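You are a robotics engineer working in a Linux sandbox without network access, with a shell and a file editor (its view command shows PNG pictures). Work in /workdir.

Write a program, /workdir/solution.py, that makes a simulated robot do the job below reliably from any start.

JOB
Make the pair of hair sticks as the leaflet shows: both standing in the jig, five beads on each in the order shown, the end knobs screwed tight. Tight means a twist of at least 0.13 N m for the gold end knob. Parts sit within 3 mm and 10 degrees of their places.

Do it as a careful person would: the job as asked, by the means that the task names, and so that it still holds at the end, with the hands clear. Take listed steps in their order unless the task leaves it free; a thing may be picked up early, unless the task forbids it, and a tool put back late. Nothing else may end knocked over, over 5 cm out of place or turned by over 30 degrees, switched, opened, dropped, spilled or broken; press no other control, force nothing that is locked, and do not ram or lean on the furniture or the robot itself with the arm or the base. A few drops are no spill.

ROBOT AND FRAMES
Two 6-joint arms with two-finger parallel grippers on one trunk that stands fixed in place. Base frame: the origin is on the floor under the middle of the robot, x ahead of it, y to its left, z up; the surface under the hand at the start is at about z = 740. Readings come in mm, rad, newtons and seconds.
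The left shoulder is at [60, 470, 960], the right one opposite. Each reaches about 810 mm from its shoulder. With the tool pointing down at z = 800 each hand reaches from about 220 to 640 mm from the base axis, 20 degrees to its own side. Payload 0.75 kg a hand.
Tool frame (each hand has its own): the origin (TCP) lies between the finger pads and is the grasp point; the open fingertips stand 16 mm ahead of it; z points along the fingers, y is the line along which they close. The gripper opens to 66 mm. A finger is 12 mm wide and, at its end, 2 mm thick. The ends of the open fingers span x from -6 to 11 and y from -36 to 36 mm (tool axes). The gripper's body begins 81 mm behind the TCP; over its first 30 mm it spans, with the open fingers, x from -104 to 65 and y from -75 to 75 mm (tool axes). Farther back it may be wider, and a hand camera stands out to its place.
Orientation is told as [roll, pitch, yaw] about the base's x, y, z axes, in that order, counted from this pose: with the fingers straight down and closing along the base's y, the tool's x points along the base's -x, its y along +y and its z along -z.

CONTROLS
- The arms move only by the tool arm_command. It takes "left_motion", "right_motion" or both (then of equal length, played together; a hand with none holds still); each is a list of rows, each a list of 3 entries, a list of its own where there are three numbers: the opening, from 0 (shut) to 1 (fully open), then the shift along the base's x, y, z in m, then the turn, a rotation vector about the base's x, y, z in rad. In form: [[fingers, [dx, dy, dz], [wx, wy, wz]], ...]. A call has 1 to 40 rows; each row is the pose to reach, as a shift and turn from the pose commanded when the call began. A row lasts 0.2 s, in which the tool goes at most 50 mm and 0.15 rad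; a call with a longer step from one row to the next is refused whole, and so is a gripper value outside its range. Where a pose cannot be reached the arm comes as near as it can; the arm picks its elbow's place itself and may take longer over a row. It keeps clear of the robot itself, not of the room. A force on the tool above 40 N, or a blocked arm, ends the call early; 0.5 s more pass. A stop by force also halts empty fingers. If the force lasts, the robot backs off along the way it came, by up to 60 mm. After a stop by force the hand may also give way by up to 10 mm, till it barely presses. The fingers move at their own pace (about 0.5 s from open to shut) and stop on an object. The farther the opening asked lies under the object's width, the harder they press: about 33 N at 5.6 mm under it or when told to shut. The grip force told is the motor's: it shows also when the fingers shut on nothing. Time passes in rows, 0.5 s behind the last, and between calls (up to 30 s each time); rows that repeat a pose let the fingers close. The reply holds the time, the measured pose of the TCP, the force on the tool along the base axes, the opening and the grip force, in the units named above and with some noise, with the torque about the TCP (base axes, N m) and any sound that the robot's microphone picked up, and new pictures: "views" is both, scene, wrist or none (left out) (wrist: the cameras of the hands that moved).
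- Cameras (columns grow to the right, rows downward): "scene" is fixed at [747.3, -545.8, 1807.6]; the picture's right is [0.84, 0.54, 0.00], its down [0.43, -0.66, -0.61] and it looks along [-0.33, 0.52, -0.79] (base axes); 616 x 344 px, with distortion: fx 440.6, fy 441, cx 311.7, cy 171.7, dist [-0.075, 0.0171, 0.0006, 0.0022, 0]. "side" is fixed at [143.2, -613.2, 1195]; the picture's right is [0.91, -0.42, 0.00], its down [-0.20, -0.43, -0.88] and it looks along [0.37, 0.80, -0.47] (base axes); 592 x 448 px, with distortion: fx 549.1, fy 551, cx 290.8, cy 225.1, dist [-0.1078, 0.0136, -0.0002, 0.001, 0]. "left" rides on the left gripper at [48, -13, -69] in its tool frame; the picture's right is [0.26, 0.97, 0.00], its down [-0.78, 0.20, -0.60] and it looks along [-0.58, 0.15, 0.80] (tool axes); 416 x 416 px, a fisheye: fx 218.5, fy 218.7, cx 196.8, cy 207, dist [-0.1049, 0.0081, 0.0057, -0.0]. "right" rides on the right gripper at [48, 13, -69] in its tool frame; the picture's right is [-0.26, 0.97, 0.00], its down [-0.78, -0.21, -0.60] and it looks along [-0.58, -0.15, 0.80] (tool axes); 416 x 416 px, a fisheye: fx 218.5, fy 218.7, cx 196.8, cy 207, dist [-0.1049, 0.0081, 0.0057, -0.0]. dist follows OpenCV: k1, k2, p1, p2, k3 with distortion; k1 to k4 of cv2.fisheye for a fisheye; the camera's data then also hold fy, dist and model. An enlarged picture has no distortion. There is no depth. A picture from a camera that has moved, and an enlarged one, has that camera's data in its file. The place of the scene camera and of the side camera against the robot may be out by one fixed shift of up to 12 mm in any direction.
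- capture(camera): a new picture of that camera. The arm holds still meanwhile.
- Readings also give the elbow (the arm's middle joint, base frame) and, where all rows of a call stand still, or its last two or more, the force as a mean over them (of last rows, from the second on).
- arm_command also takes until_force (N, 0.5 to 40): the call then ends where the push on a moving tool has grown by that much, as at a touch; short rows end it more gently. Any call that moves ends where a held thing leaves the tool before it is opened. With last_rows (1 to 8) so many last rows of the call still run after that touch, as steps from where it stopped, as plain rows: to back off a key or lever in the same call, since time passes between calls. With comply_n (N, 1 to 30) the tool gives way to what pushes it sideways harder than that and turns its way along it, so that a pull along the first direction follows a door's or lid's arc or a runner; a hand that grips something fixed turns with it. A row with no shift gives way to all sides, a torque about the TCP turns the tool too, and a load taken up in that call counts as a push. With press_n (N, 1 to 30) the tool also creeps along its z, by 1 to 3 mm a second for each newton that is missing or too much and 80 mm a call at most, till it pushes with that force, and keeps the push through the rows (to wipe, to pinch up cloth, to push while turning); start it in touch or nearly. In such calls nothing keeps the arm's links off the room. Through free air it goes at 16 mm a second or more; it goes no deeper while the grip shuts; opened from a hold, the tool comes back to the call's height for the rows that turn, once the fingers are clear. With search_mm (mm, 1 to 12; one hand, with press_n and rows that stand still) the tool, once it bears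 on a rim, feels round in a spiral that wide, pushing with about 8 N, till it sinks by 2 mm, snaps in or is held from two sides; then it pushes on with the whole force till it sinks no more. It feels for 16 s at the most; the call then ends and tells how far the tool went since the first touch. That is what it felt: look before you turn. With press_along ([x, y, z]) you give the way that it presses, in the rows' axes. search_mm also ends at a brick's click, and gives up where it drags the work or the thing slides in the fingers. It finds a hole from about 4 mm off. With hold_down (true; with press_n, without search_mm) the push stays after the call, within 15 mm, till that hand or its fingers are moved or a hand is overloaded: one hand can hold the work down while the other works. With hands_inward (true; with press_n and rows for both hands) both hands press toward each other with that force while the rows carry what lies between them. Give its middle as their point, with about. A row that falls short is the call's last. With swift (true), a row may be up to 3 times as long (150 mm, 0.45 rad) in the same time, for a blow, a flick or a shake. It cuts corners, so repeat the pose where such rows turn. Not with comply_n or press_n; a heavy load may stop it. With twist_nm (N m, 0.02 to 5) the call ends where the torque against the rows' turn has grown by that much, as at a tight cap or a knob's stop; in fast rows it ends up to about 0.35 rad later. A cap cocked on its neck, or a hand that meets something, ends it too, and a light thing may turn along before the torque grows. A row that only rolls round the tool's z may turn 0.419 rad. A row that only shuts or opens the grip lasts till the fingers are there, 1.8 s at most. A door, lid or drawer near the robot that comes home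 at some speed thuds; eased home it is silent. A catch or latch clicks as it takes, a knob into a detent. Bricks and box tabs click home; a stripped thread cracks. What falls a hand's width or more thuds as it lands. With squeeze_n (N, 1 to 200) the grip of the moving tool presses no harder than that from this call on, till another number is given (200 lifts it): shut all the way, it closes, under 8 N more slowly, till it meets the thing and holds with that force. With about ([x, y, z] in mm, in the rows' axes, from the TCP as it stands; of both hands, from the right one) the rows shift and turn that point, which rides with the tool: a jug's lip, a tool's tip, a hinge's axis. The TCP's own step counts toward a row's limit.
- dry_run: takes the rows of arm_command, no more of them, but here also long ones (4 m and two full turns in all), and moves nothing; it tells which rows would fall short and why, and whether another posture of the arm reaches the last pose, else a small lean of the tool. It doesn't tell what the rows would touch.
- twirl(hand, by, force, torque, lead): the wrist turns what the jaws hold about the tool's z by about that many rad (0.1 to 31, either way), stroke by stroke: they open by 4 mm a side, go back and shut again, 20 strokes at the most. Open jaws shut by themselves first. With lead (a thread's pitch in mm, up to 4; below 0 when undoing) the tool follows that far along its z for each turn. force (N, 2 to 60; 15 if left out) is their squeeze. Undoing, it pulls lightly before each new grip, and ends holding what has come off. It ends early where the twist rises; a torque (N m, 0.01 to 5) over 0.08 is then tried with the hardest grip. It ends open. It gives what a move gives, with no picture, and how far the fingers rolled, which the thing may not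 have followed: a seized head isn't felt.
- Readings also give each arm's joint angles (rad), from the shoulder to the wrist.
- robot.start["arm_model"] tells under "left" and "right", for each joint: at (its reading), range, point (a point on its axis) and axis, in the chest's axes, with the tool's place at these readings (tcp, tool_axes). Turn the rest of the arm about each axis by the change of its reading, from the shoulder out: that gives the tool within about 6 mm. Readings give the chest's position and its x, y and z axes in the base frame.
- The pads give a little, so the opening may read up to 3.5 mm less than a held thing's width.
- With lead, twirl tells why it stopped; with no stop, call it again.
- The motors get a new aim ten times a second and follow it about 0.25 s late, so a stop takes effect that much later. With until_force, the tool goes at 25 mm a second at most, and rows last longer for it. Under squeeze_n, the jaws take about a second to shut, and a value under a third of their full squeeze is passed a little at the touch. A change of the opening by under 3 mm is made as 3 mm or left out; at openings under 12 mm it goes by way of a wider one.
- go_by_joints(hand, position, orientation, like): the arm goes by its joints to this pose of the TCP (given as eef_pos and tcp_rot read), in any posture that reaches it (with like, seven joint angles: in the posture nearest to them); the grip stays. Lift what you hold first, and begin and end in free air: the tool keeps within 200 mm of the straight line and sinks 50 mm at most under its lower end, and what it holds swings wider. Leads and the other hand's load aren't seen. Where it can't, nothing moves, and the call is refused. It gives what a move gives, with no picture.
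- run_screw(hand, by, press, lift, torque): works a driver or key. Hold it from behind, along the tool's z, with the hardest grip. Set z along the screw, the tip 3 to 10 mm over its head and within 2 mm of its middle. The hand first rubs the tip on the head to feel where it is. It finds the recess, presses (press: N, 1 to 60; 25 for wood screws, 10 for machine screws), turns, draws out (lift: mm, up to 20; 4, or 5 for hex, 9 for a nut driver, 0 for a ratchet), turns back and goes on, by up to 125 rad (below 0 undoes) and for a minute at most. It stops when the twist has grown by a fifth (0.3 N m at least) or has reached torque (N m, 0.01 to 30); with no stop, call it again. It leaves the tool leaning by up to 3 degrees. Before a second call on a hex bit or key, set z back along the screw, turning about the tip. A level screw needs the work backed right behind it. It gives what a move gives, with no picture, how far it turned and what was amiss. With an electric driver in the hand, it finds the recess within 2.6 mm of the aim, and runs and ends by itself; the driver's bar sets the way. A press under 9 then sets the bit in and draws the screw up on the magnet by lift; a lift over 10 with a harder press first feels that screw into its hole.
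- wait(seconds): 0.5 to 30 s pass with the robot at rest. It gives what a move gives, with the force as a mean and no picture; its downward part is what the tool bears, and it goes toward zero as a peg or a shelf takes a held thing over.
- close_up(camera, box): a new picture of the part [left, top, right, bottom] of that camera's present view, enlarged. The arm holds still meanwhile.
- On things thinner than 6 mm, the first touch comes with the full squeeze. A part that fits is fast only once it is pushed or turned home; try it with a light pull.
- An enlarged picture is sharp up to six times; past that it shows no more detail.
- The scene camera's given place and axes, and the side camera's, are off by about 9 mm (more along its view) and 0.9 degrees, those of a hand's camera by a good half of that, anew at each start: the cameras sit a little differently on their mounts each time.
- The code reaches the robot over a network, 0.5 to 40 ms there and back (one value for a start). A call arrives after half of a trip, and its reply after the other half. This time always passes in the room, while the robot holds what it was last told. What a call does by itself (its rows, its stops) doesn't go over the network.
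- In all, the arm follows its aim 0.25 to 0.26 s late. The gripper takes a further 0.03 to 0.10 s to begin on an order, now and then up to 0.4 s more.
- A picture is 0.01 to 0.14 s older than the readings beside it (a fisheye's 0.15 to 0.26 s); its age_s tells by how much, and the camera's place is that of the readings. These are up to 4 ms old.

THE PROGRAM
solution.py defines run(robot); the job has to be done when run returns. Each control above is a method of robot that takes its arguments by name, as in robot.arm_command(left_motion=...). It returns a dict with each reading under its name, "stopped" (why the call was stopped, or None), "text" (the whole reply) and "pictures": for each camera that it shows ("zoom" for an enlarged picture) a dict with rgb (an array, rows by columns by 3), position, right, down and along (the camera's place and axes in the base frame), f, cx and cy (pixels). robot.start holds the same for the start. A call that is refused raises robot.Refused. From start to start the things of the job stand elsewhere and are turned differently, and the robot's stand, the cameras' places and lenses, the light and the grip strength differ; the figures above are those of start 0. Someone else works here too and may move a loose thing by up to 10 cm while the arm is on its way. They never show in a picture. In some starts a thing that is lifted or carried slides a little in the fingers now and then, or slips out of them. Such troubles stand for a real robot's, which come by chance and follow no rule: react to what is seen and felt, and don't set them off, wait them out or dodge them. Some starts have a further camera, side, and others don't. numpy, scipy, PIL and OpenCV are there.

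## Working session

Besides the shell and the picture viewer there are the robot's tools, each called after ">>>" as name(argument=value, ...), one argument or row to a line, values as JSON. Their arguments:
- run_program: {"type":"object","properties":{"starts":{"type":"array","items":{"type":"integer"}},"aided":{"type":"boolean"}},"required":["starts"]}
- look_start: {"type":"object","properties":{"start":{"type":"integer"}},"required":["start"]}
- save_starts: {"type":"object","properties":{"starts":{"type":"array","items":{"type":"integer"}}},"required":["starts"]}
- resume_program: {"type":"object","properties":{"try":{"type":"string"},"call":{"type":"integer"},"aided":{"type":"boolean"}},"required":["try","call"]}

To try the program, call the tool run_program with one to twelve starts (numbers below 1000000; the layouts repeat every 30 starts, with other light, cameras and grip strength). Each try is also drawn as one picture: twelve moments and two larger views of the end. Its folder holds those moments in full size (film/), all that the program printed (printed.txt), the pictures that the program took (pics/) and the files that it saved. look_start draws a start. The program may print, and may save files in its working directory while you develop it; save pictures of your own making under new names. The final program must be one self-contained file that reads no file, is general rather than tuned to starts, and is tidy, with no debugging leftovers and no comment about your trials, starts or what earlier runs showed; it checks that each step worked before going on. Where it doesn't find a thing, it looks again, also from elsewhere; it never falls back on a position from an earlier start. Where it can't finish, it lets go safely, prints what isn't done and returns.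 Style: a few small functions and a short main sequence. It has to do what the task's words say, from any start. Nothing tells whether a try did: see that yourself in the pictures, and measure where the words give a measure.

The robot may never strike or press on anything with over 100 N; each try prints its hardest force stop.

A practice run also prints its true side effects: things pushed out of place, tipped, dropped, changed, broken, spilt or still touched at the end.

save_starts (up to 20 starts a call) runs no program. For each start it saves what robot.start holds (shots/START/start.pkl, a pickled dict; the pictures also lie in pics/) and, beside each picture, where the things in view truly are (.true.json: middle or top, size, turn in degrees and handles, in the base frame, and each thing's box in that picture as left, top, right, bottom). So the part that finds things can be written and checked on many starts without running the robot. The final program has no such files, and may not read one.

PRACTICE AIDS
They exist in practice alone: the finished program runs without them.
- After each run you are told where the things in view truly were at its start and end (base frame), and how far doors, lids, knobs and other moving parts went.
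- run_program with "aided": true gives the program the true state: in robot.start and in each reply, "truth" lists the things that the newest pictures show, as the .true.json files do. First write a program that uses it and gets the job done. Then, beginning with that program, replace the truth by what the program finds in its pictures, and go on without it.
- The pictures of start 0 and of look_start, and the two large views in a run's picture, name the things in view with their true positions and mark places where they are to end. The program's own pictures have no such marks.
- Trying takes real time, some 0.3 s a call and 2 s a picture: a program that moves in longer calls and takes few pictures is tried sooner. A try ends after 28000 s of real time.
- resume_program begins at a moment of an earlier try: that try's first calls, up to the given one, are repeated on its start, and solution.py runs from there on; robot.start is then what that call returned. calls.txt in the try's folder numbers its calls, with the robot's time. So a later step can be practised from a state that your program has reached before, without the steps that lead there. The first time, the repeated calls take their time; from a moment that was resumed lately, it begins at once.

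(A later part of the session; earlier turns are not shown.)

```bash
cd /workdir; sed -n 1,420p dev/job.py
```

```text
# ---------------------------------------------------------------- the things

Kind = namedtuple("Kind", "name hue height width waist body hole")


def turned_part(name, hue, scale, profile, drilled=True):
    """A bead or knob, from its (height over its middle, radius) pairs; its outline is smaller by the scale."""
    profile = np.array(profile + [(-height, radius) for height, radius in profile] * drilled, float)
    top, radius = profile.max(axis=0)
    waist = profile[profile[:, 1] == radius, 0].mean()
    return Kind(name, hue, 2 * top, 2 * radius, waist, [lathe(scale * profile)],
                [lathe([(scale * top - 0.4, 2.5)])] * drilled)


GOLD, WOOD = -1.27, -1.05
BARREL = [(0, 9), (4.2, 8.7), (6.4, 7.3), (7, 6.3)]
BEADS = [turned_part("gold spacer", GOLD, 0.98, [(3.9, 7.5), (4.5, 7.0)]),
         turned_part("pink bead", 0.38, 1.01, BARREL),
         turned_part("white bead", None, 0.975, [(2.8, 10), (6.2, 8.3), (8, 6.4)]),
         turned_part("teal bead", 3.1, 0.98, [(3.8, 9), (7, 6.2)]),
         turned_part("purple bead", 1.12, 1.0, [(4.2, 8), (5.5, 7.0)])]
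KNOB = turned_part("end knob", GOLD, 0.965, [(-9, 5.8), (-7, 8), (2, 8), (6.5, 5.2), (9, 0.6)], drilled=False)
LOOKALIKES = [[BEADS[0], KNOB, turned_part("orange bead", -0.95, 1.01, BARREL)], [BEADS[1], BEADS[4]]]

POINT, COLLAR_TOP, PIN_TIP = -120.6, 2.5, 73.4      # along a stick, from the middle of its collar
STICK = [slab([(-2.5, 4.2, 10.5), (-93, 4.2, 10.5), (POINT + 0.8, 2.5, 3.4), (POINT, 1.5, 2.4)]),
         lathe([(-2.5, 6.1), (-1.5, 7.1), (COLLAR_TOP, 7.1)]), lathe([(COLLAR_TOP, 1.8), (65.6, 1.8)], 16),
         lathe([(65.6, 2), (70.6, 2), (PIN_TIP - 0.3, 0.8)], 16)]
SLOT, DARK = [slab([(0, 5.7, 11.7)])], np.array([-1.0, 0, 0])
JIG_TOP, SLOT_PITCH = TABLE + 79, 80.0
SEATED = 45.1               # from a slot to the collar of a stick that stands in it
KNOB_LOOSE, KNOB_HOME = 7.5, 3.4    # from the tip of a pin to the middle of a knob, before and after screwing
SEATING, TIGHT = 0.08, 0.135        # N m: the twist that shows a knob to be seated, and that it is tightened with
UPRIGHT = np.eye(3)
HOVER = 45.0                # over a grip
LEANS = 0.3, 0.45, 0.15, 0.6, 0.75, -0.3


def along(pose, height):
    return pose[0] + height * pose[1][:, 2]


def lying(heading):
    """Axes with z level along the heading and x upright."""
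    return np.column_stack([-Z, np.cross(level(heading), -Z), level(heading)])


def tilt_of(pose):
    return float(np.arccos(np.clip(pose[1][2, 2], -1, 1)))


class Bench:
    """The two arms and the jig between them."""

    def __init__(self, robot):
        self.left, self.right = Arm(robot, "left"), Arm(robot, "right")
        self.slots = np.zeros((0, 3))
        self.last_seen = {}         # where each kind of thing was, while it is on its way

    @property
    def jig(self):
        return self.slots.mean(axis=0)

    @property
    def obstacles(self):
        """Balls (x, y, z, radius) that take in the jig and whatever may stand in it."""
        sticks = [(*slot[:2], z, 10) for slot in self.slots for z in np.arange(JIG_TOP, JIG_TOP + 125, 12)]
        block = [(slot[0] + x, slot[1] + y, z, 12) for slot in self.slots for x in (-10, 10)
                 for y in np.linspace(-10, 34, 4) * np.sign(self.jig[1] - slot[1]) for z in np.arange(JIG_TOP - 10, TABLE, -15)]
        return np.reshape(sticks + block, (-1, 4))

    def tip(self, pin):
        return self.slots[pin] + (SEATED + PIN_TIP) * Z

    def use(self, arm):
        """Clears the way for one arm by parking the other."""
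        self.park(self.right if arm is self.left else self.left)
        return arm

    def park(self, arm):
        if length(arm.position - stations(arm)[0][0]) > 30:
            arm.travel(*stations(arm)[0], self.obstacles)

    def arms_for(self, place):
        """Both arms, the nearer first."""
        return sorted((self.left, self.right), key=lambda arm: length(place - arm.shoulder))


# ---------------------------------------------------------------- finding things

def look_at(bench, arm, place, aside=0.0):
    """A picture with the place well clear of the fingers, from above all that stands on the table."""
    arm.opening = FULL_OPENING
    for lean in np.arange(0.0, 1.0, 0.1):
        rotation = attitude(arm.heading_to(place), lean)
        ray = turn(rotation[:, 0] * aside) @ rotation @ (-0.15, 0, 1)
        position = place + ray * (TABLE + 310 - place[2]) / ray[2] - rotation @ arm.mount[0]
        joints = arm.posture(position, rotation)
        if joints is not None and arm.clearance(joints, FULL_OPENING, bench.obstacles) > 15:
            bench.use(arm).travel(position, rotation, bench.obstacles)
            return arm.look()
    raise Trouble(f"the {arm.side} arm cannot look at {np.round(place)}")


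def search(bench, first):
    """Arms and their pictures: of the likeliest place, and then of the rest of the table."""
    grid = [np.array([x, y, TABLE]) for x in (300, 480) for y in range(-400, 401, 160)]
    for place in [np.r_[first[:2], TABLE], *sorted(grid, key=lambda place: length(place - first))]:
        arm = bench.arms_for(place)[0]
        try:
            yield arm, look_at(bench, arm, place)
        except Trouble:
            continue


def slot_pairs(view):
    """Pairs of dark marks on wood that lie as the jig's slots do, the right one first."""
    marks = [place for place, colour, ground in spots(view, JIG_TOP, 4.0, 0.25)
             if colour[0] < ground[0] and has_hue(ground, WOOD, 0.5)]
    return [np.array([a, b]) for a, b in itertools.permutations(marks, 2) if length(b - a - SLOT_PITCH * Y) < 9]


def sight_slot(arm, slot, reach):
    """Finds a slot in an enlarged picture; returns the view and the pixel."""
    view = arm.look_closely(slot, reach + 9)
    (place, _), share = fit_outline(view, SLOT, (slot, UPRIGHT), reach, np.array([reach, reach, 3.0]), tint=DARK, tries=4)
    note('slot', view, SLOT, (place, UPRIGHT), share)
    if share < 0.6:
        raise Trouble("a slot of the jig is not where it should be")
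    return view, view.project(place)


def measure_slots(bench, arm, guesses):
    """Both slots, as one arm reckons them from two sides."""
    sights = []
    for aside in (-0.22, 0.22):
        look_at(bench, arm, guesses.mean(axis=0), aside)
        sights.append([sight_slot(arm, guess, 22.0) for guess in guesses])
    slots = np.array([triangulate(pair) for pair in zip(*sights)])
    if length(slots[1] - slots[0] - SLOT_PITCH * Y) > 8 or abs(slots[0, 2] - JIG_TOP) > 25:
        raise Trouble("these are not the slots of the jig")
    return slots


def find_jig(bench):
    """Finds the slots, and makes both arms agree on where they are."""
    for _, view in search(bench, np.array([450.0, 120.0, TABLE])):
        for guesses in slot_pairs(view)[:3]:
            try:
                slots = measure_slots(bench, bench.left, guesses)
                rise = (JIG_TOP - slots[:, 2].mean()) * Z
                bench.left.displace(rise)
                bench.slots = slots + rise
                bench.right.displace(np.mean(bench.slots - measure_slots(bench, bench.right, bench.slots), axis=0))
                return
            except Trouble:
                bench.slots = np.zeros((0, 3))
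    raise Trouble("the jig is not to be seen")


def stick_sightings(view):
    """Poses of what looks like a lying stick, a dark shaft with a bright pin, the likeliest first."""
    height, headings = TABLE + 24, np.arange(90) * np.pi / 45
    plan = plan_of(view, height)
    dark, silver = -plan[..., 0] / 0.3, (plan[..., 2] + 0.6 * plan[..., 0]) / 0.2

    def ridge(layer, heading, start, end):
        proud = np.clip(layer - np.maximum(*(shifted(layer, s * level(heading + np.pi / 2)) for s in (-9, 9))), 0, 1)
        return np.mean([shifted(proud, step * level(heading)) for step in np.linspace(start, end, 12)], axis=0)

    scores = np.array([ridge(dark, h, -112, -4) * (ridge(silver, h, 4, 70) - ridge(dark, h, 4, 70)) for h in headings])
    return [(MAP[at] + height * Z, lying(headings[scores[:, at[0], at[1]].argmax()]))
            for at in peaks(scores.max(axis=0), 0.25)]


def sight_stick(arm, pose, height, reach=6.0):
    """Finds one place on a stick in an enlarged picture; returns the view and the pixel."""
    view, guess = arm.look_closely(along(pose, height), reach + 8), (along(pose, height), pose[1])
    if height == 0:
        guess, reach = fit_outline(view, STICK[1:2], guess, reach, reach, tint=tint_of(GOLD), tries=3)[0], 2.5
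    (place, _), share = fit_outline(view, [part - height * Z for part in STICK], guess, reach, reach, within=9.0, tries=12)
    note('stick', view, STICK, (place - height * pose[1][:, 2], pose[1]), share)
    if share < 0.55:
        raise Trouble("the stick is not where it should be")
    return view, view.project(place)


def measure_stick(arm, pose, reach=6.0):
    """A stick's pose from the directions in which its point, its collar and the tip of its pin are seen."""
    heights = POINT, 0.0, PIN_TIP
    sights = [sight_stick(arm, pose, height, reach) for height in heights]

    def placed(values):
        return pose[0] + values[:3], turn(values[3:]) @ pose[1]

    def misfit(values):
        return np.hstack([np.cross(along(placed(values), height) - view.origin, view.rays(pixel))
                          for height, (view, pixel) in zip(heights, sights)] + [values[:3] / 50, values[3:] / 100])

    fit = least_squares(misfit, np.zeros(6))
    say('stick', placed(fit.x)[0], placed(fit.x)[1][:, 2], length(fit.fun[:9]))
    if length(fit.fun[:9]) > 1.0:
        raise Trouble("the sights of the stick do not agree")
    return placed(fit.x)


def find_stick(bench):
    for arm, view in search(bench, bench.jig + 220 * Y):
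        for guess in stick_sightings(view)[:3]:
            try:
                return measure_stick(arm, guess, 12.0)
            except Trouble:
                continue
    raise Trouble("no loose stick is to be seen")


def fit_part(view, kind, pose, reach, spread, tilt=0.0):
    """The pose of a bead or knob in a picture, and how well its outline and colour fit."""
    pose, share = fit_outline(view, kind.body, pose, reach, spread, tilt, tint=tint_of(kind.hue), marks=kind.hole)
    colour = colour_at(view, pose[0], kind.width / 2)
    share -= spill(view, [pose[0] + kind.body[0] @ pose[1].T], colour)
    return pose, share * has_hue(colour, kind.hue, 0.35)


def fit_loose(view, kind, place, reach, axes):
    """The best fit of a bead or knob that rests on the ground, of those that begin with these axes."""
    fits = []
    for ground, guess in axes:
        middle = view.at_height(view.project(place), ground - (kind.body[0] @ guess[2]).min())
        tilt = np.array([guess[2, 2], guess[2, 2], 1]) * length(guess[2, :2]) / 2
        pose, share = fit_part(view, kind, (middle, guess), reach, np.array([reach, reach, 4.0]), tilt)
        lowest = pose[0][2] + (kind.body[0] @ pose[1][2]).min()
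        fits.append((pose, share - max(0.0, abs(lowest - TABLE - 3) - 8) / 20))
    return max(fits, key=lambda fit: fit[1])


def identify(arm, kind, place):
    """The pose of a bead or knob near a place, if nothing else explains a close picture better."""
    view = arm.look_closely(place, 24)
    kinds = next((group for group in LOOKALIKES if any(other is kind for other in group)), [kind])
    fits = [fit_loose(view, other, place, 10.0, [(TABLE + rise, UPRIGHT) for rise in (1, 7)]) for other in kinds]
    if 0.2 < max(share for _, share in fits) < 0.82:
        fallen = [(TABLE + 3, turn(level(heading) * tilt)) for tilt in (0.5, np.pi / 2) for heading in np.arange(8) * np.pi / 4]
        place = max(fits, key=lambda fit: fit[1])[0][0]
        others = [fit_loose(view, other, place, 4.0, fallen) for other in kinds]
        fits = [new if new[1] > old[1] + 0.07 and tilt_of(new[0]) > 0.25 else old for old, new in zip(fits, others)]
    (pose, share), best = max(zip(fits, kinds), key=lambda pair: pair[0][1])
    note(best.name, view, best.body, pose, share)
    say('seen', best.name, pose[0], round(tilt_of(pose), 2), np.array([s for _, s in fits]))
    if best is not kind or share < 0.65:
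        raise Trouble(f"the {kind.name} is not where it was thought to be")
    return pose


def loose_parts(bench, view):
    """(place, colour) of whatever is as small as a bead and lies in front of the leaflet."""
    return [(place, colour) for place, colour, ground in spots(view, TABLE + 11, 8.5)
            if place[0] < bench.jig[0] + 150 and (has_hue(ground, WOOD, 0.5) or has_hue(ground, None, 0.4))
            and ground[0] > 4.2 and (length(colour[1:]) > length(ground[1:]) + 0.1 or colour[0] > ground[0] + 0.1)]


def inspect(bench, arm, kind, pose, rotation, obstacles):
    """Hovers over a bead or knob, ready to grip; returns its pose as seen from there."""
    bench.use(arm).opening = kind.width + 14
    bench.last_seen[kind.name] = pose[0]
    arm.travel(grasp_of(kind, pose, rotation)[0] + HOVER * Z, rotation, obstacles)
    return identify(arm, kind, pose[0])


def likely_places(arm, view, kind, parts):
    """Where enlarged pictures show something like a bead or knob of this kind, the likeliest first."""
    fits = []
    for place, colour in parts:
        if has_hue(colour, kind.hue, 0.4) and length(place - view.origin) < 430:
            close = arm.look_closely(place, 20)
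            fits.append(fit_loose(close, kind, place, 6.0, [(TABLE + 4, UPRIGHT)]))
            note('far ' + kind.name, close, kind.body, *fits[-1])
    return [pose[0] for pose, share in sorted(fits, key=lambda fit: -fit[1]) if share > 0.3]


def find_part(bench, kind, near):
    """The pose of a loose bead or knob, and the obstacles round it."""
    wrong = []
    for looker, view in search(bench, near):
        parts = loose_parts(bench, view)
        for place in likely_places(looker, view, kind, parts):
            obstacles = np.vstack([bench.obstacles] + [(*other, 9) for other, _ in parts if length(other - place) > 14])
            try:
                if all(length(place - other) > 12 for other in wrong):
                    arm, rotation = plan_hover(bench, kind, place, obstacles)
                    return inspect(bench, arm, kind, (place, UPRIGHT), rotation, obstacles), obstacles
            except Trouble as trouble:
                say(trouble)
                wrong.append(place)
    raise Trouble(f"no loose {kind.name} is to be seen")


# ---------------------------------------------------------------- handling

def in_tool(arm, pose):
    return (pose[0] - arm.position) @ arm.rotation, arm.rotation.T @ pose[1]


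def in_base(arm, held):
    return arm.position + arm.rotation @ held[0], arm.rotation @ held[1]


def carrying(held, place, rotation):
    """The tool's pose that puts a held thing's middle at a place."""
    return place - rotation @ held[0], rotation


def shift_by(arm, shift, step=8.0):
    arm.move((arm.position + shift, arm.rotation), step=step, learn=0.0)


def check_grip(arm, width, name):
    if not width - 5 < arm.width < width + 2.5:
        raise Trouble(f"the {name} is not in the {arm.side} hand")


def pinch(arm, width, name, lift):
    """Shuts the fingers on a thing and lifts it."""
    arm.grip(0)
    arm.taken_at = *arm.pose, lift
    check_grip(arm, width, name)
    shift_by(arm, 35 * Z)


def set_down(arm, position, rotation):
    """Lowers the hand till what it holds bears on the ground, lets go and rises."""
    arm.approach(position + 5 * Z, rotation, within=2.0)
    arm.move((position - 3.5 * Z, rotation), step=2.5, learn=0.0)
    say('put', arm.position - position, arm.force)
    arm.move((np.r_[position[:2], arm.position[2]], rotation), learn=0.0)
    let_go(arm)
    shift_by(arm, HOVER * Z)


def let_go(arm):
    arm.grip(arm.width + 15)
    arm.taken_at = None


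def nudges(rotation):
    """Small level shifts to try in turn where something does not go in at once."""
    ahead = unit(np.cross(rotation[:, 1], Z))
    return [1.3 * (forward * ahead + sideways * rotation[:, 1])
            for forward, sideways in ((0, 0), (1, 0), (-1, 0), (0, 1), (0, -1), (2, 0), (-2, 0))]


def ease_in(arm, position, rotation, depth):
    """Lowers a held thing from just over an opening; where it meets the rim, tries again a little aside."""
    for nudge in nudges(rotation):
        over = position + nudge
        arm.approach(over + 4 * Z, rotation)
        arm.move((over - depth * Z, rotation), step=3.0, learn=0.0)
        say('ease', nudge, arm.position - over + depth * Z, arm.force, arm.width)
        if arm.position[2] < over[2] - depth + 4.5:
            return over
    raise Trouble("it does not go in")


def leans_over(arm, tip, swing=0.0):
    """The leans at which the hand has some play over a pin, and can swing round it that far."""
    return [lean for lean in (0.3, 0.45, 0.6)
            if all(arm.reaches(tip + rise * Z, attitude(arm.heading_to(tip) + angle, lean), 14.0)
                   for rise, angle in ((65, 0.0), (25, swing)))]


def look_down_on(bench, pin, place):
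    """A close picture of a place on a standing stick, taken with the empty hand over its pin."""
    arm, tip = bench.use(bench.left), bench.tip(pin)
    if length(arm.position - tip - 45 * Z) > 15:
        arm.opening = 32.0
        arm.travel(tip + 45 * Z, attitude(arm.heading_to(tip), leans_over(arm, tip)[0]), bench.obstacles)
    return arm.look_closely(place, 20)


# ---------------------------------------------------------------- sticks

def stick_in_hand(arm, held):
    check_grip(arm, 10.5, "stick")
    held = in_tool(arm, measure_stick(arm, in_base(arm, held)))
    say('in hand', held[0], held[1][:, 2])
    if abs(along(held, -28)[1]) > 3 or abs(held[1][1, 2]) > 0.05:
        raise Trouble("the stick does not lie straight between the fingers")
    return held


def take_stick(bench):
    """Takes a lying stick by the edges of its shaft; returns its pose in the tool."""
    pose, arm = find_stick(bench), bench.use(bench.left)

    def grasp(rise):
        place = along(pose, -28)
        return np.r_[place[:2], max(place[2] + 2, TABLE + 19) + rise], attitude(heading_of(pose[1][:, 2]), -0.45)

    arm.opening = 30.0
    arm.travel(*grasp(60), bench.obstacles)
    arm.move(grasp(28))
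    pose = measure_stick(arm, pose, 10.0)
    arm.approach(*grasp(0))
    held = in_tool(arm, pose)
    pinch(arm, 10.5, "stick", 165.0)
    return stick_in_hand(arm, held)


def gauge_slot(bench, slot):
    """A slot as the left arm reckons it in the posture in which it inserts a stick."""
    arm, sights = bench.use(bench.left), []
    arm.opening = FULL_OPENING
    for sideways in (30, -30):
        arm.travel(slot + (-45, sideways, 75), attitude(0, 1.12), bench.obstacles)
        sights.append(sight_slot(arm, slot, 7.0))
    return triangulate(sights)
```

```bash
cd /workdir; sed -n 420,830p dev/job.py
```

```text
def insert_stick(bench, pin):
    arm, slot = bench.left, gauge_slot(bench, bench.slots[pin])
    say('slot', slot, slot - bench.slots[pin])
    held = take_stick(bench)

    def point_at(rise):
        return carrying(held, slot + (rise - POINT) * Z, held[1].T)

    shift_by(arm, 130 * Z, step=20.0)
    arm.travel(point_at(40)[0] - 70 * X, point_at(40)[1], bench.obstacles)
    for rise in (30, 10):
        arm.move(point_at(rise))
        held = stick_in_hand(arm, held)
    view, pixel = sight_slot(arm, slot, 5.0)
    slot = view.at_height(pixel, slot[2])
    say('slot', slot, 'held', held[0], held[1][:, 2])
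    position, rotation = point_at(0)
    over = ease_in(arm, position, rotation, 10.0)
    arm.move((over - 68 * Z, rotation), step=4.0, learn=0.0)
    say('down', arm.position - over, arm.force)
    let_go(arm)
    shift_by(arm, 20 * Z - 45 * X)
    shift_by(arm, 60 * Z - 15 * X, step=20.0)
    if not stick_is_in(bench, pin):
        raise Trouble("the stick does not stand in its slot")


def stick_is_in(bench, pin):
    tip = bench.tip(pin)
    view = look_down_on(bench, pin, tip)
    (place, _), share = fit_outline(view, [part - PIN_TIP * Z for part in STICK], (tip, UPRIGHT), 6.0, 6.0,
                                    within=14.0, tries=12)
    note('in', view, STICK, (place - PIN_TIP * Z, UPRIGHT), share)
    say('in slot', place - tip, round(share, 2))
    return share > 0.6 and length(place - tip) < 6.5


# ---------------------------------------------------------------- beads

def lean_of(rotation):
    return float(np.arcsin(-rotation[2, 0]))


def grasp_of(kind, pose, rotation):
    """The tool's pose that grips a bead or knob by its waist, with the fingertips just off the ground."""
    lean, across = lean_of(rotation), 4 * np.sin(lean_of(rotation))
    rise = kind.waist * pose[1][2, 2] - (kind.body[0] @ pose[1][2]).min()
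    ahead = FINGERTIP - (rise - 1.8 - 6 * abs(np.sin(lean)) + across * np.sin(lean)) / np.cos(lean)
    return along(pose, kind.waist) - rotation @ (across, 0, ahead), rotation


def best_attitude(arm, poses, opening, obstacles):
    """Of some poses of the tool, the first that leaves the most room; None if none is reached with room enough."""
    best, most = None, 2.0
    for position, rotation in poses:
        postures = [arm.posture(position + rise * Z, rotation) for rise in (0, HOVER)]
        if all(joints is not None for joints in postures):
            room = min(10.0, *(arm.clearance(joints, opening, obstacles) for joints in postures))
            if room > most + 1:
                best, most = rotation, room
            if most >= 9:
                break
    return best


def attitudes(arm, place, leans):
    return [attitude(arm.heading_to(place) + swing * side, lean)
            for swing in np.arange(0, 2.8, 0.3) for lean in leans for side in (1, -1)]


def plan_grasp(arm, kind, pose, rotations, obstacles):
    return best_attitude(arm, [grasp_of(kind, pose, rotation) for rotation in rotations], kind.width + 14, obstacles)


def plan_hover(bench, kind, place, obstacles):
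    for arm in bench.arms_for(place):
        rotation = plan_grasp(arm, kind, (place + 8 * Z, UPRIGHT), attitudes(arm, place, LEANS), obstacles)
        if rotation is not None:
            return arm, rotation
    raise Trouble(f"there is no room over the {kind.name}")


def part_in_hand(arm, kind, held):
    """Looks how a bead or knob sits between the fingers; a picture tells only half of how far off it is."""
    check_grip(arm, kind.width, kind.name)
    guess = in_base(arm, held)
    view = arm.look_closely(guess[0], 18)
    (place, axes), share = fit_outline(view, kind.body, guess, 4.0, 1.5, 0.05, marks=kind.hole)
    note('held', view, kind.body, (place, axes), share)
    if share < 0.5:
        raise Trouble(f"the {kind.name} has shifted in the {arm.side} hand")
    ray = unit(place - view.origin)
    place = place + 0.5 * ray * ((guess[0] - place) @ ray)
    say('held', held[0], in_tool(arm, (place, axes))[0], axes[:, 2], round(share, 2), arm.width)
    return in_tool(arm, (place, axes))


def take_part(bench, arm, kind, pose, rotation, obstacles):
    """Grips a bead or knob and lifts it; returns its pose in the tool."""
    pose = inspect(bench, arm, kind, pose, rotation, obstacles)
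    arm.move((grasp_of(kind, pose, rotation)[0] + 14 * Z, rotation), step=8.0)
    view = arm.look_closely(pose[0], 18)
    pose, share = fit_part(view, kind, pose, 4.0, 3.0)
    note('near', view, kind.body, pose, share)
    say('near', pose[0], round(share, 2))
    if share < 0.35:
        raise Trouble(f"the {kind.name} is no longer where it was")
    arm.approach(*grasp_of(kind, pose, rotation), within=0.9)
    held = in_tool(arm, pose)
    say('at', arm.position - grasp_of(kind, pose, rotation)[0], held[0])
    pinch(arm, kind.width, kind.name, HOVER)
    held = held[0] * (1, 0, 1), held[1]
    part_in_hand(arm, kind, held)
    return held


def bare_places(bench):
    """Places in front of the jig where the table is bare, the handiest first."""
    handiest = np.r_[bench.jig[:2], TABLE] - (120, 20, 0)
    plan = plan_of(look_at(bench, bench.left, handiest), TABLE)
    wood = np.median(plan[np.linalg.norm(MAP[..., :2] - handiest[:2], axis=-1) < 60], axis=0)
    other = np.float32(np.linalg.norm((mean_around(plan, 4.0) - wood) * (0.4, 1, 1), axis=-1) > 0.13)
    places = MAP[::8, ::8][mean_around(other, 40.0)[::8, ::8] < 0.002] + TABLE * Z
    return sorted(places[places[:, 0] < bench.jig[0] - 80], key=lambda place: length(place - handiest))[:80]


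def moves(arm, kind, pose):
    """Ways to move a bead or knob: the attitudes to take it in, and the turn that rights it as far as can be."""
    if tilt_of(pose) < 0.15:
        yield from ((attitudes(arm, pose[0], [lean]), UPRIGHT) for lean in LEANS)
        return
    tops = [pose[1][:, 2] * way for way in (1, -1) if way > 0 or kind.hole]
    for residue in (0.0, 0.3):
        for top, way, lean in itertools.product(tops, (-1, 1), (0.3, 0.0, 0.5, -0.3, 0.75, -0.6)):
            swing = way * max(0.0, np.arccos(top[2]) - residue)
            if -0.62 < lean + swing < 0.76:
                rotation = attitude(heading_of(way * top), lean)
                yield [rotation], turn(-rotation[:, 1] * swing)
    yield [attitude(heading_of(way * tops[0]), lean) for lean in (0.0, 0.3, -0.3) for way in (1, -1)], UPRIGHT


def plan_move(bench, kind, pose, obstacles, places, leans):
    """An arm, its attitude for taking a bead or knob, and where and how it sets it down for the left hand."""
    for arm in bench.arms_for(pose[0]):
        for rotations, righting in moves(arm, kind, pose):
            taking = plan_grasp(arm, kind, pose, rotations, obstacles)
            for place in places if taking is not None else ():
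                goal = place + kind.height / 2 * Z, UPRIGHT
                settings = attitudes(arm, place, [lean_of(righting @ taking)])
                if abs((righting @ pose[1])[2, 2]) < 0.5:
                    settings.sort(key=lambda setting: (setting @ taking.T @ pose[1][:, 2]) @ (place - arm.shoulder))
                setting = plan_grasp(arm, kind, goal, settings, obstacles)
                if setting is not None and plan_grasp(
                        bench.left, kind, goal, attitudes(bench.left, place, leans), obstacles) is not None:
                    return arm, taking, setting, place
    raise Trouble(f"there is no room to move the {kind.name}")


def bring(bench, kind, pose, obstacles, places, leans):
    """Stands a bead or knob where the left hand can take it at one of these leans; returns its pose there."""
    arm, taking, setting, place = plan_move(bench, kind, pose, obstacles, places, leans)
    held = take_part(bench, arm, kind, pose, taking, obstacles)
    middle = place - (kind.body[0] @ (setting @ held[1])[2]).min() * Z
    arm.travel(*carrying(held, middle + HOVER * Z, setting), obstacles)
    check_grip(arm, kind.width, kind.name)
    set_down(arm, *carrying(held, middle, setting))
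    return identify(arm, kind, middle)


def fetch(bench, kind, near, leans):
    """Gets a bead or knob upright into the left hand, at one of these leans; returns its pose in the tool."""
    places = bare_places(bench)
    pose, obstacles = find_part(bench, kind, bench.last_seen.get(kind.name, near))
    for _ in range(4):
        rotation = plan_grasp(bench.left, kind, pose, attitudes(bench.left, pose[0], leans), obstacles)
        if rotation is not None and tilt_of(pose) < 0.15:
            return take_part(bench, bench.left, kind, pose, rotation, obstacles)
        pose = bring(bench, kind, pose, obstacles, places, leans)
    raise Trouble(f"the {kind.name} will not stand where the left hand can take it")


def line_up(bench, kind, held, pin):
    """Brings a held bead or knob over a pin, and measures anew where that is."""
    arm, tip, sights = bench.left, bench.tip(pin), []
    rotation = turn(Z * wrapped(arm.heading_to(tip) - heading_of(arm.rotation[:, 1]) + np.pi / 2)) @ arm.rotation
    for sideways in (22, -22, 0):
        position = carrying(held, tip + (kind.height / 2 + 22) * Z, rotation)[0] + sideways * rotation[:, 1]
        arm.move((position, rotation), step=10.0) if sights else arm.travel(position + 12 * Z, rotation, bench.obstacles)
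        sights.append(sight_stick(arm, (tip - PIN_TIP * Z, UPRIGHT), PIN_TIP))
    bench.slots[pin] += triangulate(sights) - tip
    say('tip', bench.tip(pin), bench.tip(pin) - tip, [round(length(np.cross(bench.tip(pin) - v.origin, v.rays(p))), 2) for v, p in sights])
    return rotation


def on_tip(bench, kind, held, pin, rotation):
    """The tool's pose that stands a held bead or knob upright on the tip of a pin."""
    held = part_in_hand(bench.left, kind, held)
    return carrying(held, bench.tip(pin) + kind.height / 2 * Z, aligning(rotation @ held[1][:, 2], Z) @ rotation)


def bead_place(bench, pin, index):
    stack = sum(bead.height for bead in BEADS[:index]) + BEADS[index].height / 2
    return bench.tip(pin) + (COLLAR_TOP - PIN_TIP + stack) * Z


def thread_bead(bench, pin, index):
    arm, kind = bench.left, BEADS[index]
    held = fetch(bench, kind, bench.jig - (40, 240, 0), leans_over(arm, bench.tip(pin)))
    position, rotation = on_tip(bench, kind, held, pin, line_up(bench, kind, held, pin))
    over = ease_in(arm, position, rotation, 11.0)
    way = bench.tip(pin)[2] + kind.height / 2 - bead_place(bench, pin, index)[2]
    arm.move((over - min(way - 2, 45) * Z, rotation), step=5.0, learn=0.0)
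    say('down', arm.position - over, arm.force, arm.width)
    let_go(arm)
    arm.move((over + 25 * Z, rotation), step=8.0, learn=0.0)
    if not bead_is_on(bench, pin, index):
        raise Trouble(f"the {kind.name} is not on its pin")


def stands_at(bench, pin, kind, place):
    """Whether a bead or knob of this kind is seen uppermost at a place on a pin."""
    view = look_down_on(bench, pin, place)
    pose, share = fit_outline(view, kind.body, (place, UPRIGHT), 4.0, np.array([1.0, 1.0, 3.0]), marks=kind.hole, tries=6)
    colour = colour_at(view, place, kind.width / 2)
    note('on ' + kind.name, view, kind.body, pose, share)
    say('on pin', pose[0] - place, round(share, 2), colour)
    return share > 0.35 and length(pose[0] - place) < 5 and has_hue(colour, kind.hue, 0.4)


def bead_is_on(bench, pin, index):
    return stands_at(bench, pin, BEADS[index], bead_place(bench, pin, index))


# ---------------------------------------------------------------- knobs

def swung(pose, centre, angle, rise=0.0):
    """A pose of the tool, turned about the upright line through a centre and raised."""
    return centre + turn(Z * angle) @ (pose[0] - centre) + rise * Z, turn(Z * angle) @ pose[1]


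def swing(arm, pose, centre, angle, learn=0.0, **options):
    """Leads the tool round the upright line through a centre, till it is that far round from the pose."""
    start = turn_between(pose[1], arm.rotation)[2]
    angles = np.linspace(start, angle, int(abs(angle - start) / 0.115) + 2)[1:]
    arm.move(*(swung(pose, centre, step) for step in angles), learn=learn, **options)


def knob_over_bead(arm, held):
    """How much higher a knob between the fingers stands over the last bead than when it is screwed home."""
    kind, knob = BEADS[-1], in_base(arm, part_in_hand(arm, KNOB, held))[0]
    place = knob - (KNOB_HOME + PIN_TIP - COLLAR_TOP - sum(bead.height for bead in BEADS) + kind.height / 2) * Z
    view = arm.look_closely(place - 5 * Z, 22)
    pose, share = fit_outline(view, kind.body, (place - 5 * Z, UPRIGHT), 10.0, np.array([0.5, 0.5, 6.0]),
                              tint=tint_of(kind.hue), tries=3)
    note('under', view, kind.body, pose, share)
    say('gap', place - pose[0], round(share, 2))
    return place[2] - pose[0][2] if share > 0.3 else np.inf


def start_knob(bench, pin):
    """Sets a knob on a pin and gives it a first turn; it has caught when a light pull lifts the stick too."""
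    arm = bench.left
    held = fetch(bench, KNOB, bench.jig + (70, 220, 0), leans_over(arm, bench.tip(pin), 0.8))
    rotation, tip = line_up(bench, KNOB, held, pin), bench.tip(pin)
    for nudge in nudges(rotation)[:5]:
        position, axes = on_tip(bench, KNOB, held, pin, rotation)
        pressing = position + nudge - 5.5 * Z, axes
        arm.approach(position + nudge + 4 * Z, axes, within=0.5)
        arm.move(pressing, step=2.0, learn=0.0)
        say('press', arm.position - position)
        swing(arm, pressing, tip + nudge, -0.8)
        arm.move(swung(pressing, tip + nudge, -0.8, 13.0), step=3.0, learn=0.0)
        if knob_over_bead(arm, held) < 11:
            arm.move(swung(pressing, tip + nudge, -0.8, 1.5), step=3.0, learn=0.0)
            return let_go(arm)
        arm.move(swung(pressing, tip + nudge, 0.0, 25.0))
    raise Trouble("the end knob does not catch on the thread")


def knob_is_on(bench, pin):
    return stands_at(bench, pin, KNOB, bench.tip(pin) + KNOB_LOOSE * Z)


def plan_strokes(bench, pin):
    """A grip on a knob that stands on its pin, and how far the hand can swing either way from there."""
    arm, tip = bench.left, bench.tip(pin)
    grip = grasp_of(KNOB, (tip + KNOB_HOME * Z, UPRIGHT), attitude(arm.heading_to(tip), leans_over(arm, tip, 0.8)[0]))
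    others = bench.obstacles[np.linalg.norm(bench.obstacles[:, :2] - tip[:2], axis=1) > 20]
    for reach in np.arange(1.4, 0.3, -0.1):
        postures = [arm.posture(*swung(grip, tip, angle, 5.0)) for angle in np.linspace(-reach, reach, 9)]
        if all(joints is not None and arm.clearance(joints, 32.0, others) > 10 for joints in postures):
            return grip, reach
    raise Trouble("there is no room to turn the end knob")


def grip_knob(arm, grip, tip, angle):
    swing(arm, grip, tip, angle, learn=0.4)
    miss = arm.position - swung(grip, tip, angle)[0]
    if length(miss) > 2:
        arm.approach(*swung(grip, tip, angle))
    arm.grip(0)
    say('grip', miss, arm.width)
    check_grip(arm, KNOB.width, KNOB.name)


def stroke(arm, grip, tip, reach, twist):
    """Turns a knob clockwise by twice the reach at most; tells whether the twist stopped the hand."""
    grip_knob(arm, grip, tip, reach)
    swing(arm, grip, tip, -reach, twist_nm=twist)
    stopped = bool(arm.reply["stopped"])
    say('stroke', twist, round(turn_between(grip[1], arm.rotation)[2], 2), arm.reply['left_ft_torque'][2], stopped)
    let_go(arm)
    return stopped


def tighten_knob(bench, pin):
    """Runs a knob down in long strokes, tightens it in short ones, and leaves its stick upright."""
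    arm, tip, firm = bench.left, bench.tip(pin), []
    grip, reach = plan_strokes(bench, pin)
    arm.opening = 30.0
    arm.travel(grip[0] + 35 * Z, grip[1], bench.obstacles)
    arm.approach(*grip)
    for _ in range(int(30 / reach) + 6):
        if stroke(arm, grip, tip, reach, SEATING):
            firm.append(stroke(arm, grip, tip, 0.35, TIGHT))
        if sum(firm) == 2 or len(firm) == 6:
            break
    for way in (1, -1):
        grip_knob(arm, grip, tip, way * min(reach, 0.8))
        rise = knob_over_bead(arm, ((tip + KNOB_HOME * Z - grip[0]) @ grip[1], grip[1].T))
        let_go(arm)
    shift_by(arm, 35 * Z)
    if not firm or rise > 3.8:
        raise Trouble("the end knob is not screwed home")
    if not any(firm):
        print("The fingers slipped on the seated end knob before they felt the full twist.")


# ---------------------------------------------------------------- the job

def calibrate(bench):
    bench.park(bench.right)
    for arm in (bench.left, bench.right):
        say('matches', fit_offsets(arm, survey(arm)), arm.offsets * 1000)
        arm.move(stations(arm)[0])


def recover(bench):
    """Draws the hands away from the sticks, and puts back whatever they still hold."""
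    for arm in (bench.left, bench.right):
        if arm.taken_at is None and arm.opening == 0:
            let_go(arm)
        if any(length((arm.position - slot)[:2]) < 25 and arm.position[2] < JIG_TOP + 150 for slot in bench.slots):
            shift_by(arm, (JIG_TOP + 160 - arm.position[2]) * Z)
        if arm.taken_at is not None and arm.width > 4:
            position, rotation, lift = arm.taken_at
            arm.travel(position + lift * Z, rotation, bench.obstacles)
            set_down(arm, position, rotation)
        elif arm.taken_at is not None:
            let_go(arm)


def emptied_at_jig(bench):
    arm = bench.left
    return (arm.taken_at is None or arm.width < 4) and any(
        length((arm.position - slot)[:2]) < 75 and arm.position[2] < JIG_TOP + 190 for slot in bench.slots)


def attempt(bench, step, is_done, *details):
    """Does a step; where it goes wrong, looks how things stand and begins it afresh."""
    for tries in range(7):
        try:
            maybe_done = tries and is_done and emptied_at_jig(bench)
            recover(bench)
            if not (maybe_done and is_done(bench, *details)):
                step(bench, *details)
            bench.last_seen.clear()
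            return True
        except (Trouble, bench.left.robot.Refused, ValueError, cv2.error) as trouble:
            oops()
            print(f"Trying again: {trouble}.")
    return False


def steps():
    """The steps in the leaflet's order: (what it is, how to do it, how to see that it is done, details)."""
    pins = list(enumerate(("right", "left")))
    yield "calibrating the arms", calibrate, None
    yield "finding the jig", find_jig, None
    for pin, side in pins:
        yield f"standing the {side} stick in the jig", insert_stick, stick_is_in, pin
    for (index, kind), (pin, side) in itertools.product(enumerate(BEADS), pins):
        yield f"threading the {side} {kind.name}", thread_bead, bead_is_on, pin, index
    for pin, side in pins:
        yield f"setting on the {side} end knob", start_knob, knob_is_on, pin
        yield f"tightening the {side} end knob", tighten_knob, None, pin


def clear_hands(bench):
    for arm in (bench.left, bench.right):
        bench.park(arm)
```

```bash
cd /workdir; cat dev/dbg.py dev/w.py; cat tmp/pre.py; cat tmp/t17.py; cat tmp/t19.py
```

```text
import pickle, time
np.set_printoptions(precision=2, suppress=True, linewidth=200)
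def truth(r,name): return [np.array(t['centre']) for t in r['truth'] if name in t['name']]
KEEP={}
KF=[]
def keep(name,obj):
    if not KF: KF.append(open('K.pks','wb'))
    KEEP.setdefault(name,[]).append(0); pickle.dump((name,obj),KF[0]); KF[0].flush()
def vd(v): return dict(picture=v.picture,tool=v.tool,mount=(v.to_tool(v.origin),v.tool[1].T@v.axes))
def dv(d): return View(d['picture'],d['tool'],d['mount'])
def dump(): say('cpu',time.process_time())
class FakeRobot:
    def __init__(s,start): s.start=start
def draw(view,parts,pose,im=None,k=2,col=(0,255,0)):
    if im is None: im=cv2.resize(view.rgb,None,fx=k,fy=k,interpolation=cv2.INTER_CUBIC)
    pts,n=outline(view,[pose[0]+p@pose[1].T for p in parts])
    for p in view.project(pts): cv2.circle(im,tuple(int(round(a)) for a in ((p+.5)*k-.5)*16),int(10*k),col,-1,cv2.LINE_AA,4)
    return im
def sheet(ims,cols,size=None,out='/workdir/tmp/m.png'):
    size=size or 1600//cols
    ims=[cv2.resize(i,(size,size),interpolation=cv2.INTER_AREA) for i in ims]
    ims+=[ims[0]*0]*(-len(ims)%cols)
    cv2.imwrite(out,np.vstack([np.hstack(ims[i:i+cols]) for i in range(0,len(ims),cols)])[...,::-1])
def crop(im,c,h):
    return cv2.getRectSubPix(im,(int(2*h),int(2*h)),(float(c[0]),float(c[1])))
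class Rec:
    """counts calls, logs them"""
    def __init__(s,robot,n=0,verbose=False):
        s.r=robot; s.n=n; s.t=0; s.start=robot.start; s.Refused=robot.Refused; s.verbose=verbose; s.log=open('log.txt','w'); s.last=robot.start
    def __getattr__(s,name):
        f=getattr(s.r,name)
        def g(**k):
            s.n+=1; r=f(**k); s.last=r; s.t=r.get('clock',s.t)
            s.log.write(f"--- {s.n} {name} { {a:(len(b) if 'motion' in a else b) for a,b in k.items()} }\n{r.get('text','')}\n"); s.log.flush()
            return r
        return g
import copy
def checkpoint(name,robot,arms,**more):
    st=[{k:v for k,v in a.__dict__.items() if k!='robot'} for a in arms]
    pickle.dump((robot.n,st,more),open(f'ck_{name}.pkl','wb'))
def restore(robot,path):
    n,st,more=pickle.load(open(path,'rb')); robot=Rec(robot,n); arms=[]
    for d in st:
        a=Arm.__new__(Arm); a.__dict__.update(d); a.robot=robot; arms.append(a)
    return robot,arms,more
def run(robot):
    try: main(robot)
    finally: dump()
def snap(A,name,point=None,radius=25):
    v=A.look() if point is None else A.look_closely(point,radius)
    keep(name,vd(v)); return v
def fixed(robot,cam,name,box=None):
    r=robot.capture(camera=cam) if box is None else robot.close_up(camera=cam,box=box)
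    keep(name,list(r['pictures'].values())[0]); return r
def note(name,view,parts,pose,share): keep('notes',(name,vd(view),parts,pose,share)); keep('fits',LASTFIT[0])
SAY=[]
def say(*a):
    if not SAY: SAY.append(open('say.txt','w'))
    _print(*[np.round(x,2) if isinstance(x,(float,np.floating)) else x for x in a],file=SAY[0],flush=True)
import builtins
_print=builtins.print
def loud():
    global print
    def print(*a,**k):
        say('!!',*a,ROB[0].n,len(KEEP.get('notes',[]))); _print(STEP[0],*a,flush=True)
ROB=[None]; STEP=[0]; LASTFIT=[None]
_fit=fit_outline
def fit_outline(view,*a,**k):
    LASTFIT[0]=(a,k); return _fit(view,*a,**k)
def notes_sheet(K,sel,cols=6,size=None):
    ims=[]
    for i in sel:
        name,v,parts,pose,share=K['notes'][i]; v=dv(v)
        try: im=draw(v,parts,pose,k=1)
        except Exception: im=v.rgb.copy()
        cv2.putText(im,f'{i} {name} {share:.2f}',(5,30),0,1,(255,255,0),2); ims.append(im)
    sheet(ims,cols,size)
def save(name,robot,bench,**more): checkpoint(name,robot,[bench.left,bench.right],slots=bench.slots,**more)
def resume(robot,path):
    robot,(L,R),more=restore(robot,'/workdir/runs/'+path); b=Bench.__new__(Bench); b.left,b.right=L,R; b.slots=more.get('slots',np.zeros((0,3)))
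    for a in (L,R):
        if not hasattr(a,'shift'): a.shift=np.zeros(3)
        if not hasattr(a,'taken_at'): a.taken_at=None
    b.last_seen={}
    return robot,b,more
def work(robot,bench,first=0,last=99):
    ROB[0]=robot; loud()
    for i,(name,*step) in enumerate(steps()):
        if first<=i<last:
            STEP[0]=i; say('===',i,name,robot.t,robot.n,len(KEEP.get('notes',[])))
            if not attempt(bench,*step): print('FAILED',name); return
            save(f'{i}',robot,bench)
    attempt(bench,clear_hands,None); print('END',robot.t)

import traceback,sys
def oops():
    if not isinstance(sys.exc_info()[1],Trouble): traceback.print_exc(file=sys.stdout)
def main(robot):
    robot=Rec(robot); work(robot,Bench(robot))
import os
os.chdir('/workdir')
for f in 'core vision job dbg starts'.split():
    if os.path.exists(f'dev/{f}.py'): exec(open(f'dev/{f}.py').read())
def loadK(r): return pickle.load(open(glob.glob(f'runs/{r}*/K.pkl')[0],'rb'))
def say(*a): print(*a)
def Kof(r):
    if os.path.exists(f'runs/{r}/K.pkl'): return pickle.load(open(f'runs/{r}/K.pkl','rb'))
    K={}; f=open(f'runs/{r}/K.pks','rb')
    while True:
        try: n,o=pickle.load(f)
        except Exception: return K
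        K.setdefault(n,[]).append(o)
def multi(sel,cols=6,size=None):
    N=[]
    for r,idx in sel:
        K=Kof(r); N+=[K['notes'][i] for i in idx]
    notes_sheet({'notes':N},range(len(N)),cols,size)
exec(open('/workdir/tmp/pre.py').read())
import re
N=[]
for s,step in ((73,16),(63,16),(65,16),(79,14),(79,16)):
    K=Kof(f'042_start{s}'); n0=int(re.search(rf'=== {step} .* (\d+)\n',open(f'runs/042_start{s}/say.txt').read()).group(1)); c=0
    for i in range(n0,len(K['notes'])):
        name,d,parts,pose,share=K['notes'][i]
        if 'knob' not in name or share<0.1: continue
        if s==73 and 212<i<241: continue
        c+=1
        if c>{73:12,63:5,65:5,79:3}[s]: break
        v=dv(d); place=pose[0]; out=[]
        for tilts in ([0],[0.5],[np.pi/2]):
            hyp=[(TABLE+r,UPRIGHT) for r in (1,7)] if tilts==[0] else [(TABLE+3, turn(level(h)*t)) for t in tilts for h in np.arange(8)*np.pi/4]
            out.append(fit_loose(v,KNOB,place,4.,hyp))
        g=fit_loose(v,BEADS[0],place,4.,[(TABLE+r,UPRIGHT) for r in (1,7)]+[(TABLE+3, turn(level(h)*t)) for t in (.5,np.pi/2) for h in np.arange(8)*np.pi/4])
        print(s,i,name,'ray',round(np.arccos(-unit(place-v.origin)[2]),2),' | '.join(f'{sh:.2f} t{tilt_of(p):.2f} h{heading_of(p[1][:,2]):.2f}' for p,sh in out),'| spacer %.2f'%g[1])
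        p,sh=max(out,key=lambda f:f[1]); N.append((f'{s}:{i}',d,KNOB.body,p,sh))
notes_sheet({'notes':N},range(len(N)),7,220)
exec(open('/workdir/tmp/pre.py').read())
B=pickle.load(open('tmp/beads.pkl','rb'))
for k in BEADS:
    L=[b for b in B[k.name] if b[2]=='id'][::3 if k.hue!=GOLD else 2]; top=k.body[0][:,2].max(); R=[]
    for b in L:
        v=dv(b[3]); p,sh=fit_outline(v,k.body,(b[4][0],UPRIGHT),3.,np.array([3,3,4.]),tint=tint_of(k.hue))
        sp=spill(v,[p[0]+k.body[0]],colour_at(v,p[0],k.width/2)); f=slopes(v,1.2); row=[sh,sp]
        for dz,r in ((.4,2.5),(.8,2.3),(.8,2.1),(1.2,2.1),(0.4,2.2),(0.2,2.8),(0,3.2)):
            pts,n=outline(v,[p[0]+lathe([(top-dz,r)])]); g,c=nearest_edges(f,v.project(pts),n,2.,None).T
            row.append(np.mean(c/(1+(g/(1.3+.1*v.scale(p[0])))**4)))
        R.append(row)
    R=np.array(R); print(k.name,len(R),'\n  mean',R.mean(0),'\n  min ',R.min(0),'\n  max ',R.max(0))
KN=pickle.load(open('tmp/knobs.pkl','rb')); R=[]; k=BEADS[0]
for s,i,name,d,pose in [x for x in KN if x[2]=='end knob']:
    v=dv(d); p,sh=fit_loose(v,k,pose[0],4.,[(TABLE+r,UPRIGHT) for r in (1,7)]); f=slopes(v,1.2); row=[sh]
    for dz,r in ((.4,2.5),(.8,2.3),(.8,2.1)):
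        pts,n=outline(v,[p[0]+lathe([(4.4-dz,r)])]); g,c=nearest_edges(f,v.project(pts),n,2.,None).T
        row.append(np.mean(c/(1+(g/(1.3+.1*v.scale(p[0])))**4)))
    R.append(row)
R=np.array(R); print('knob as spacer',R.mean(0),R.max(0))
```

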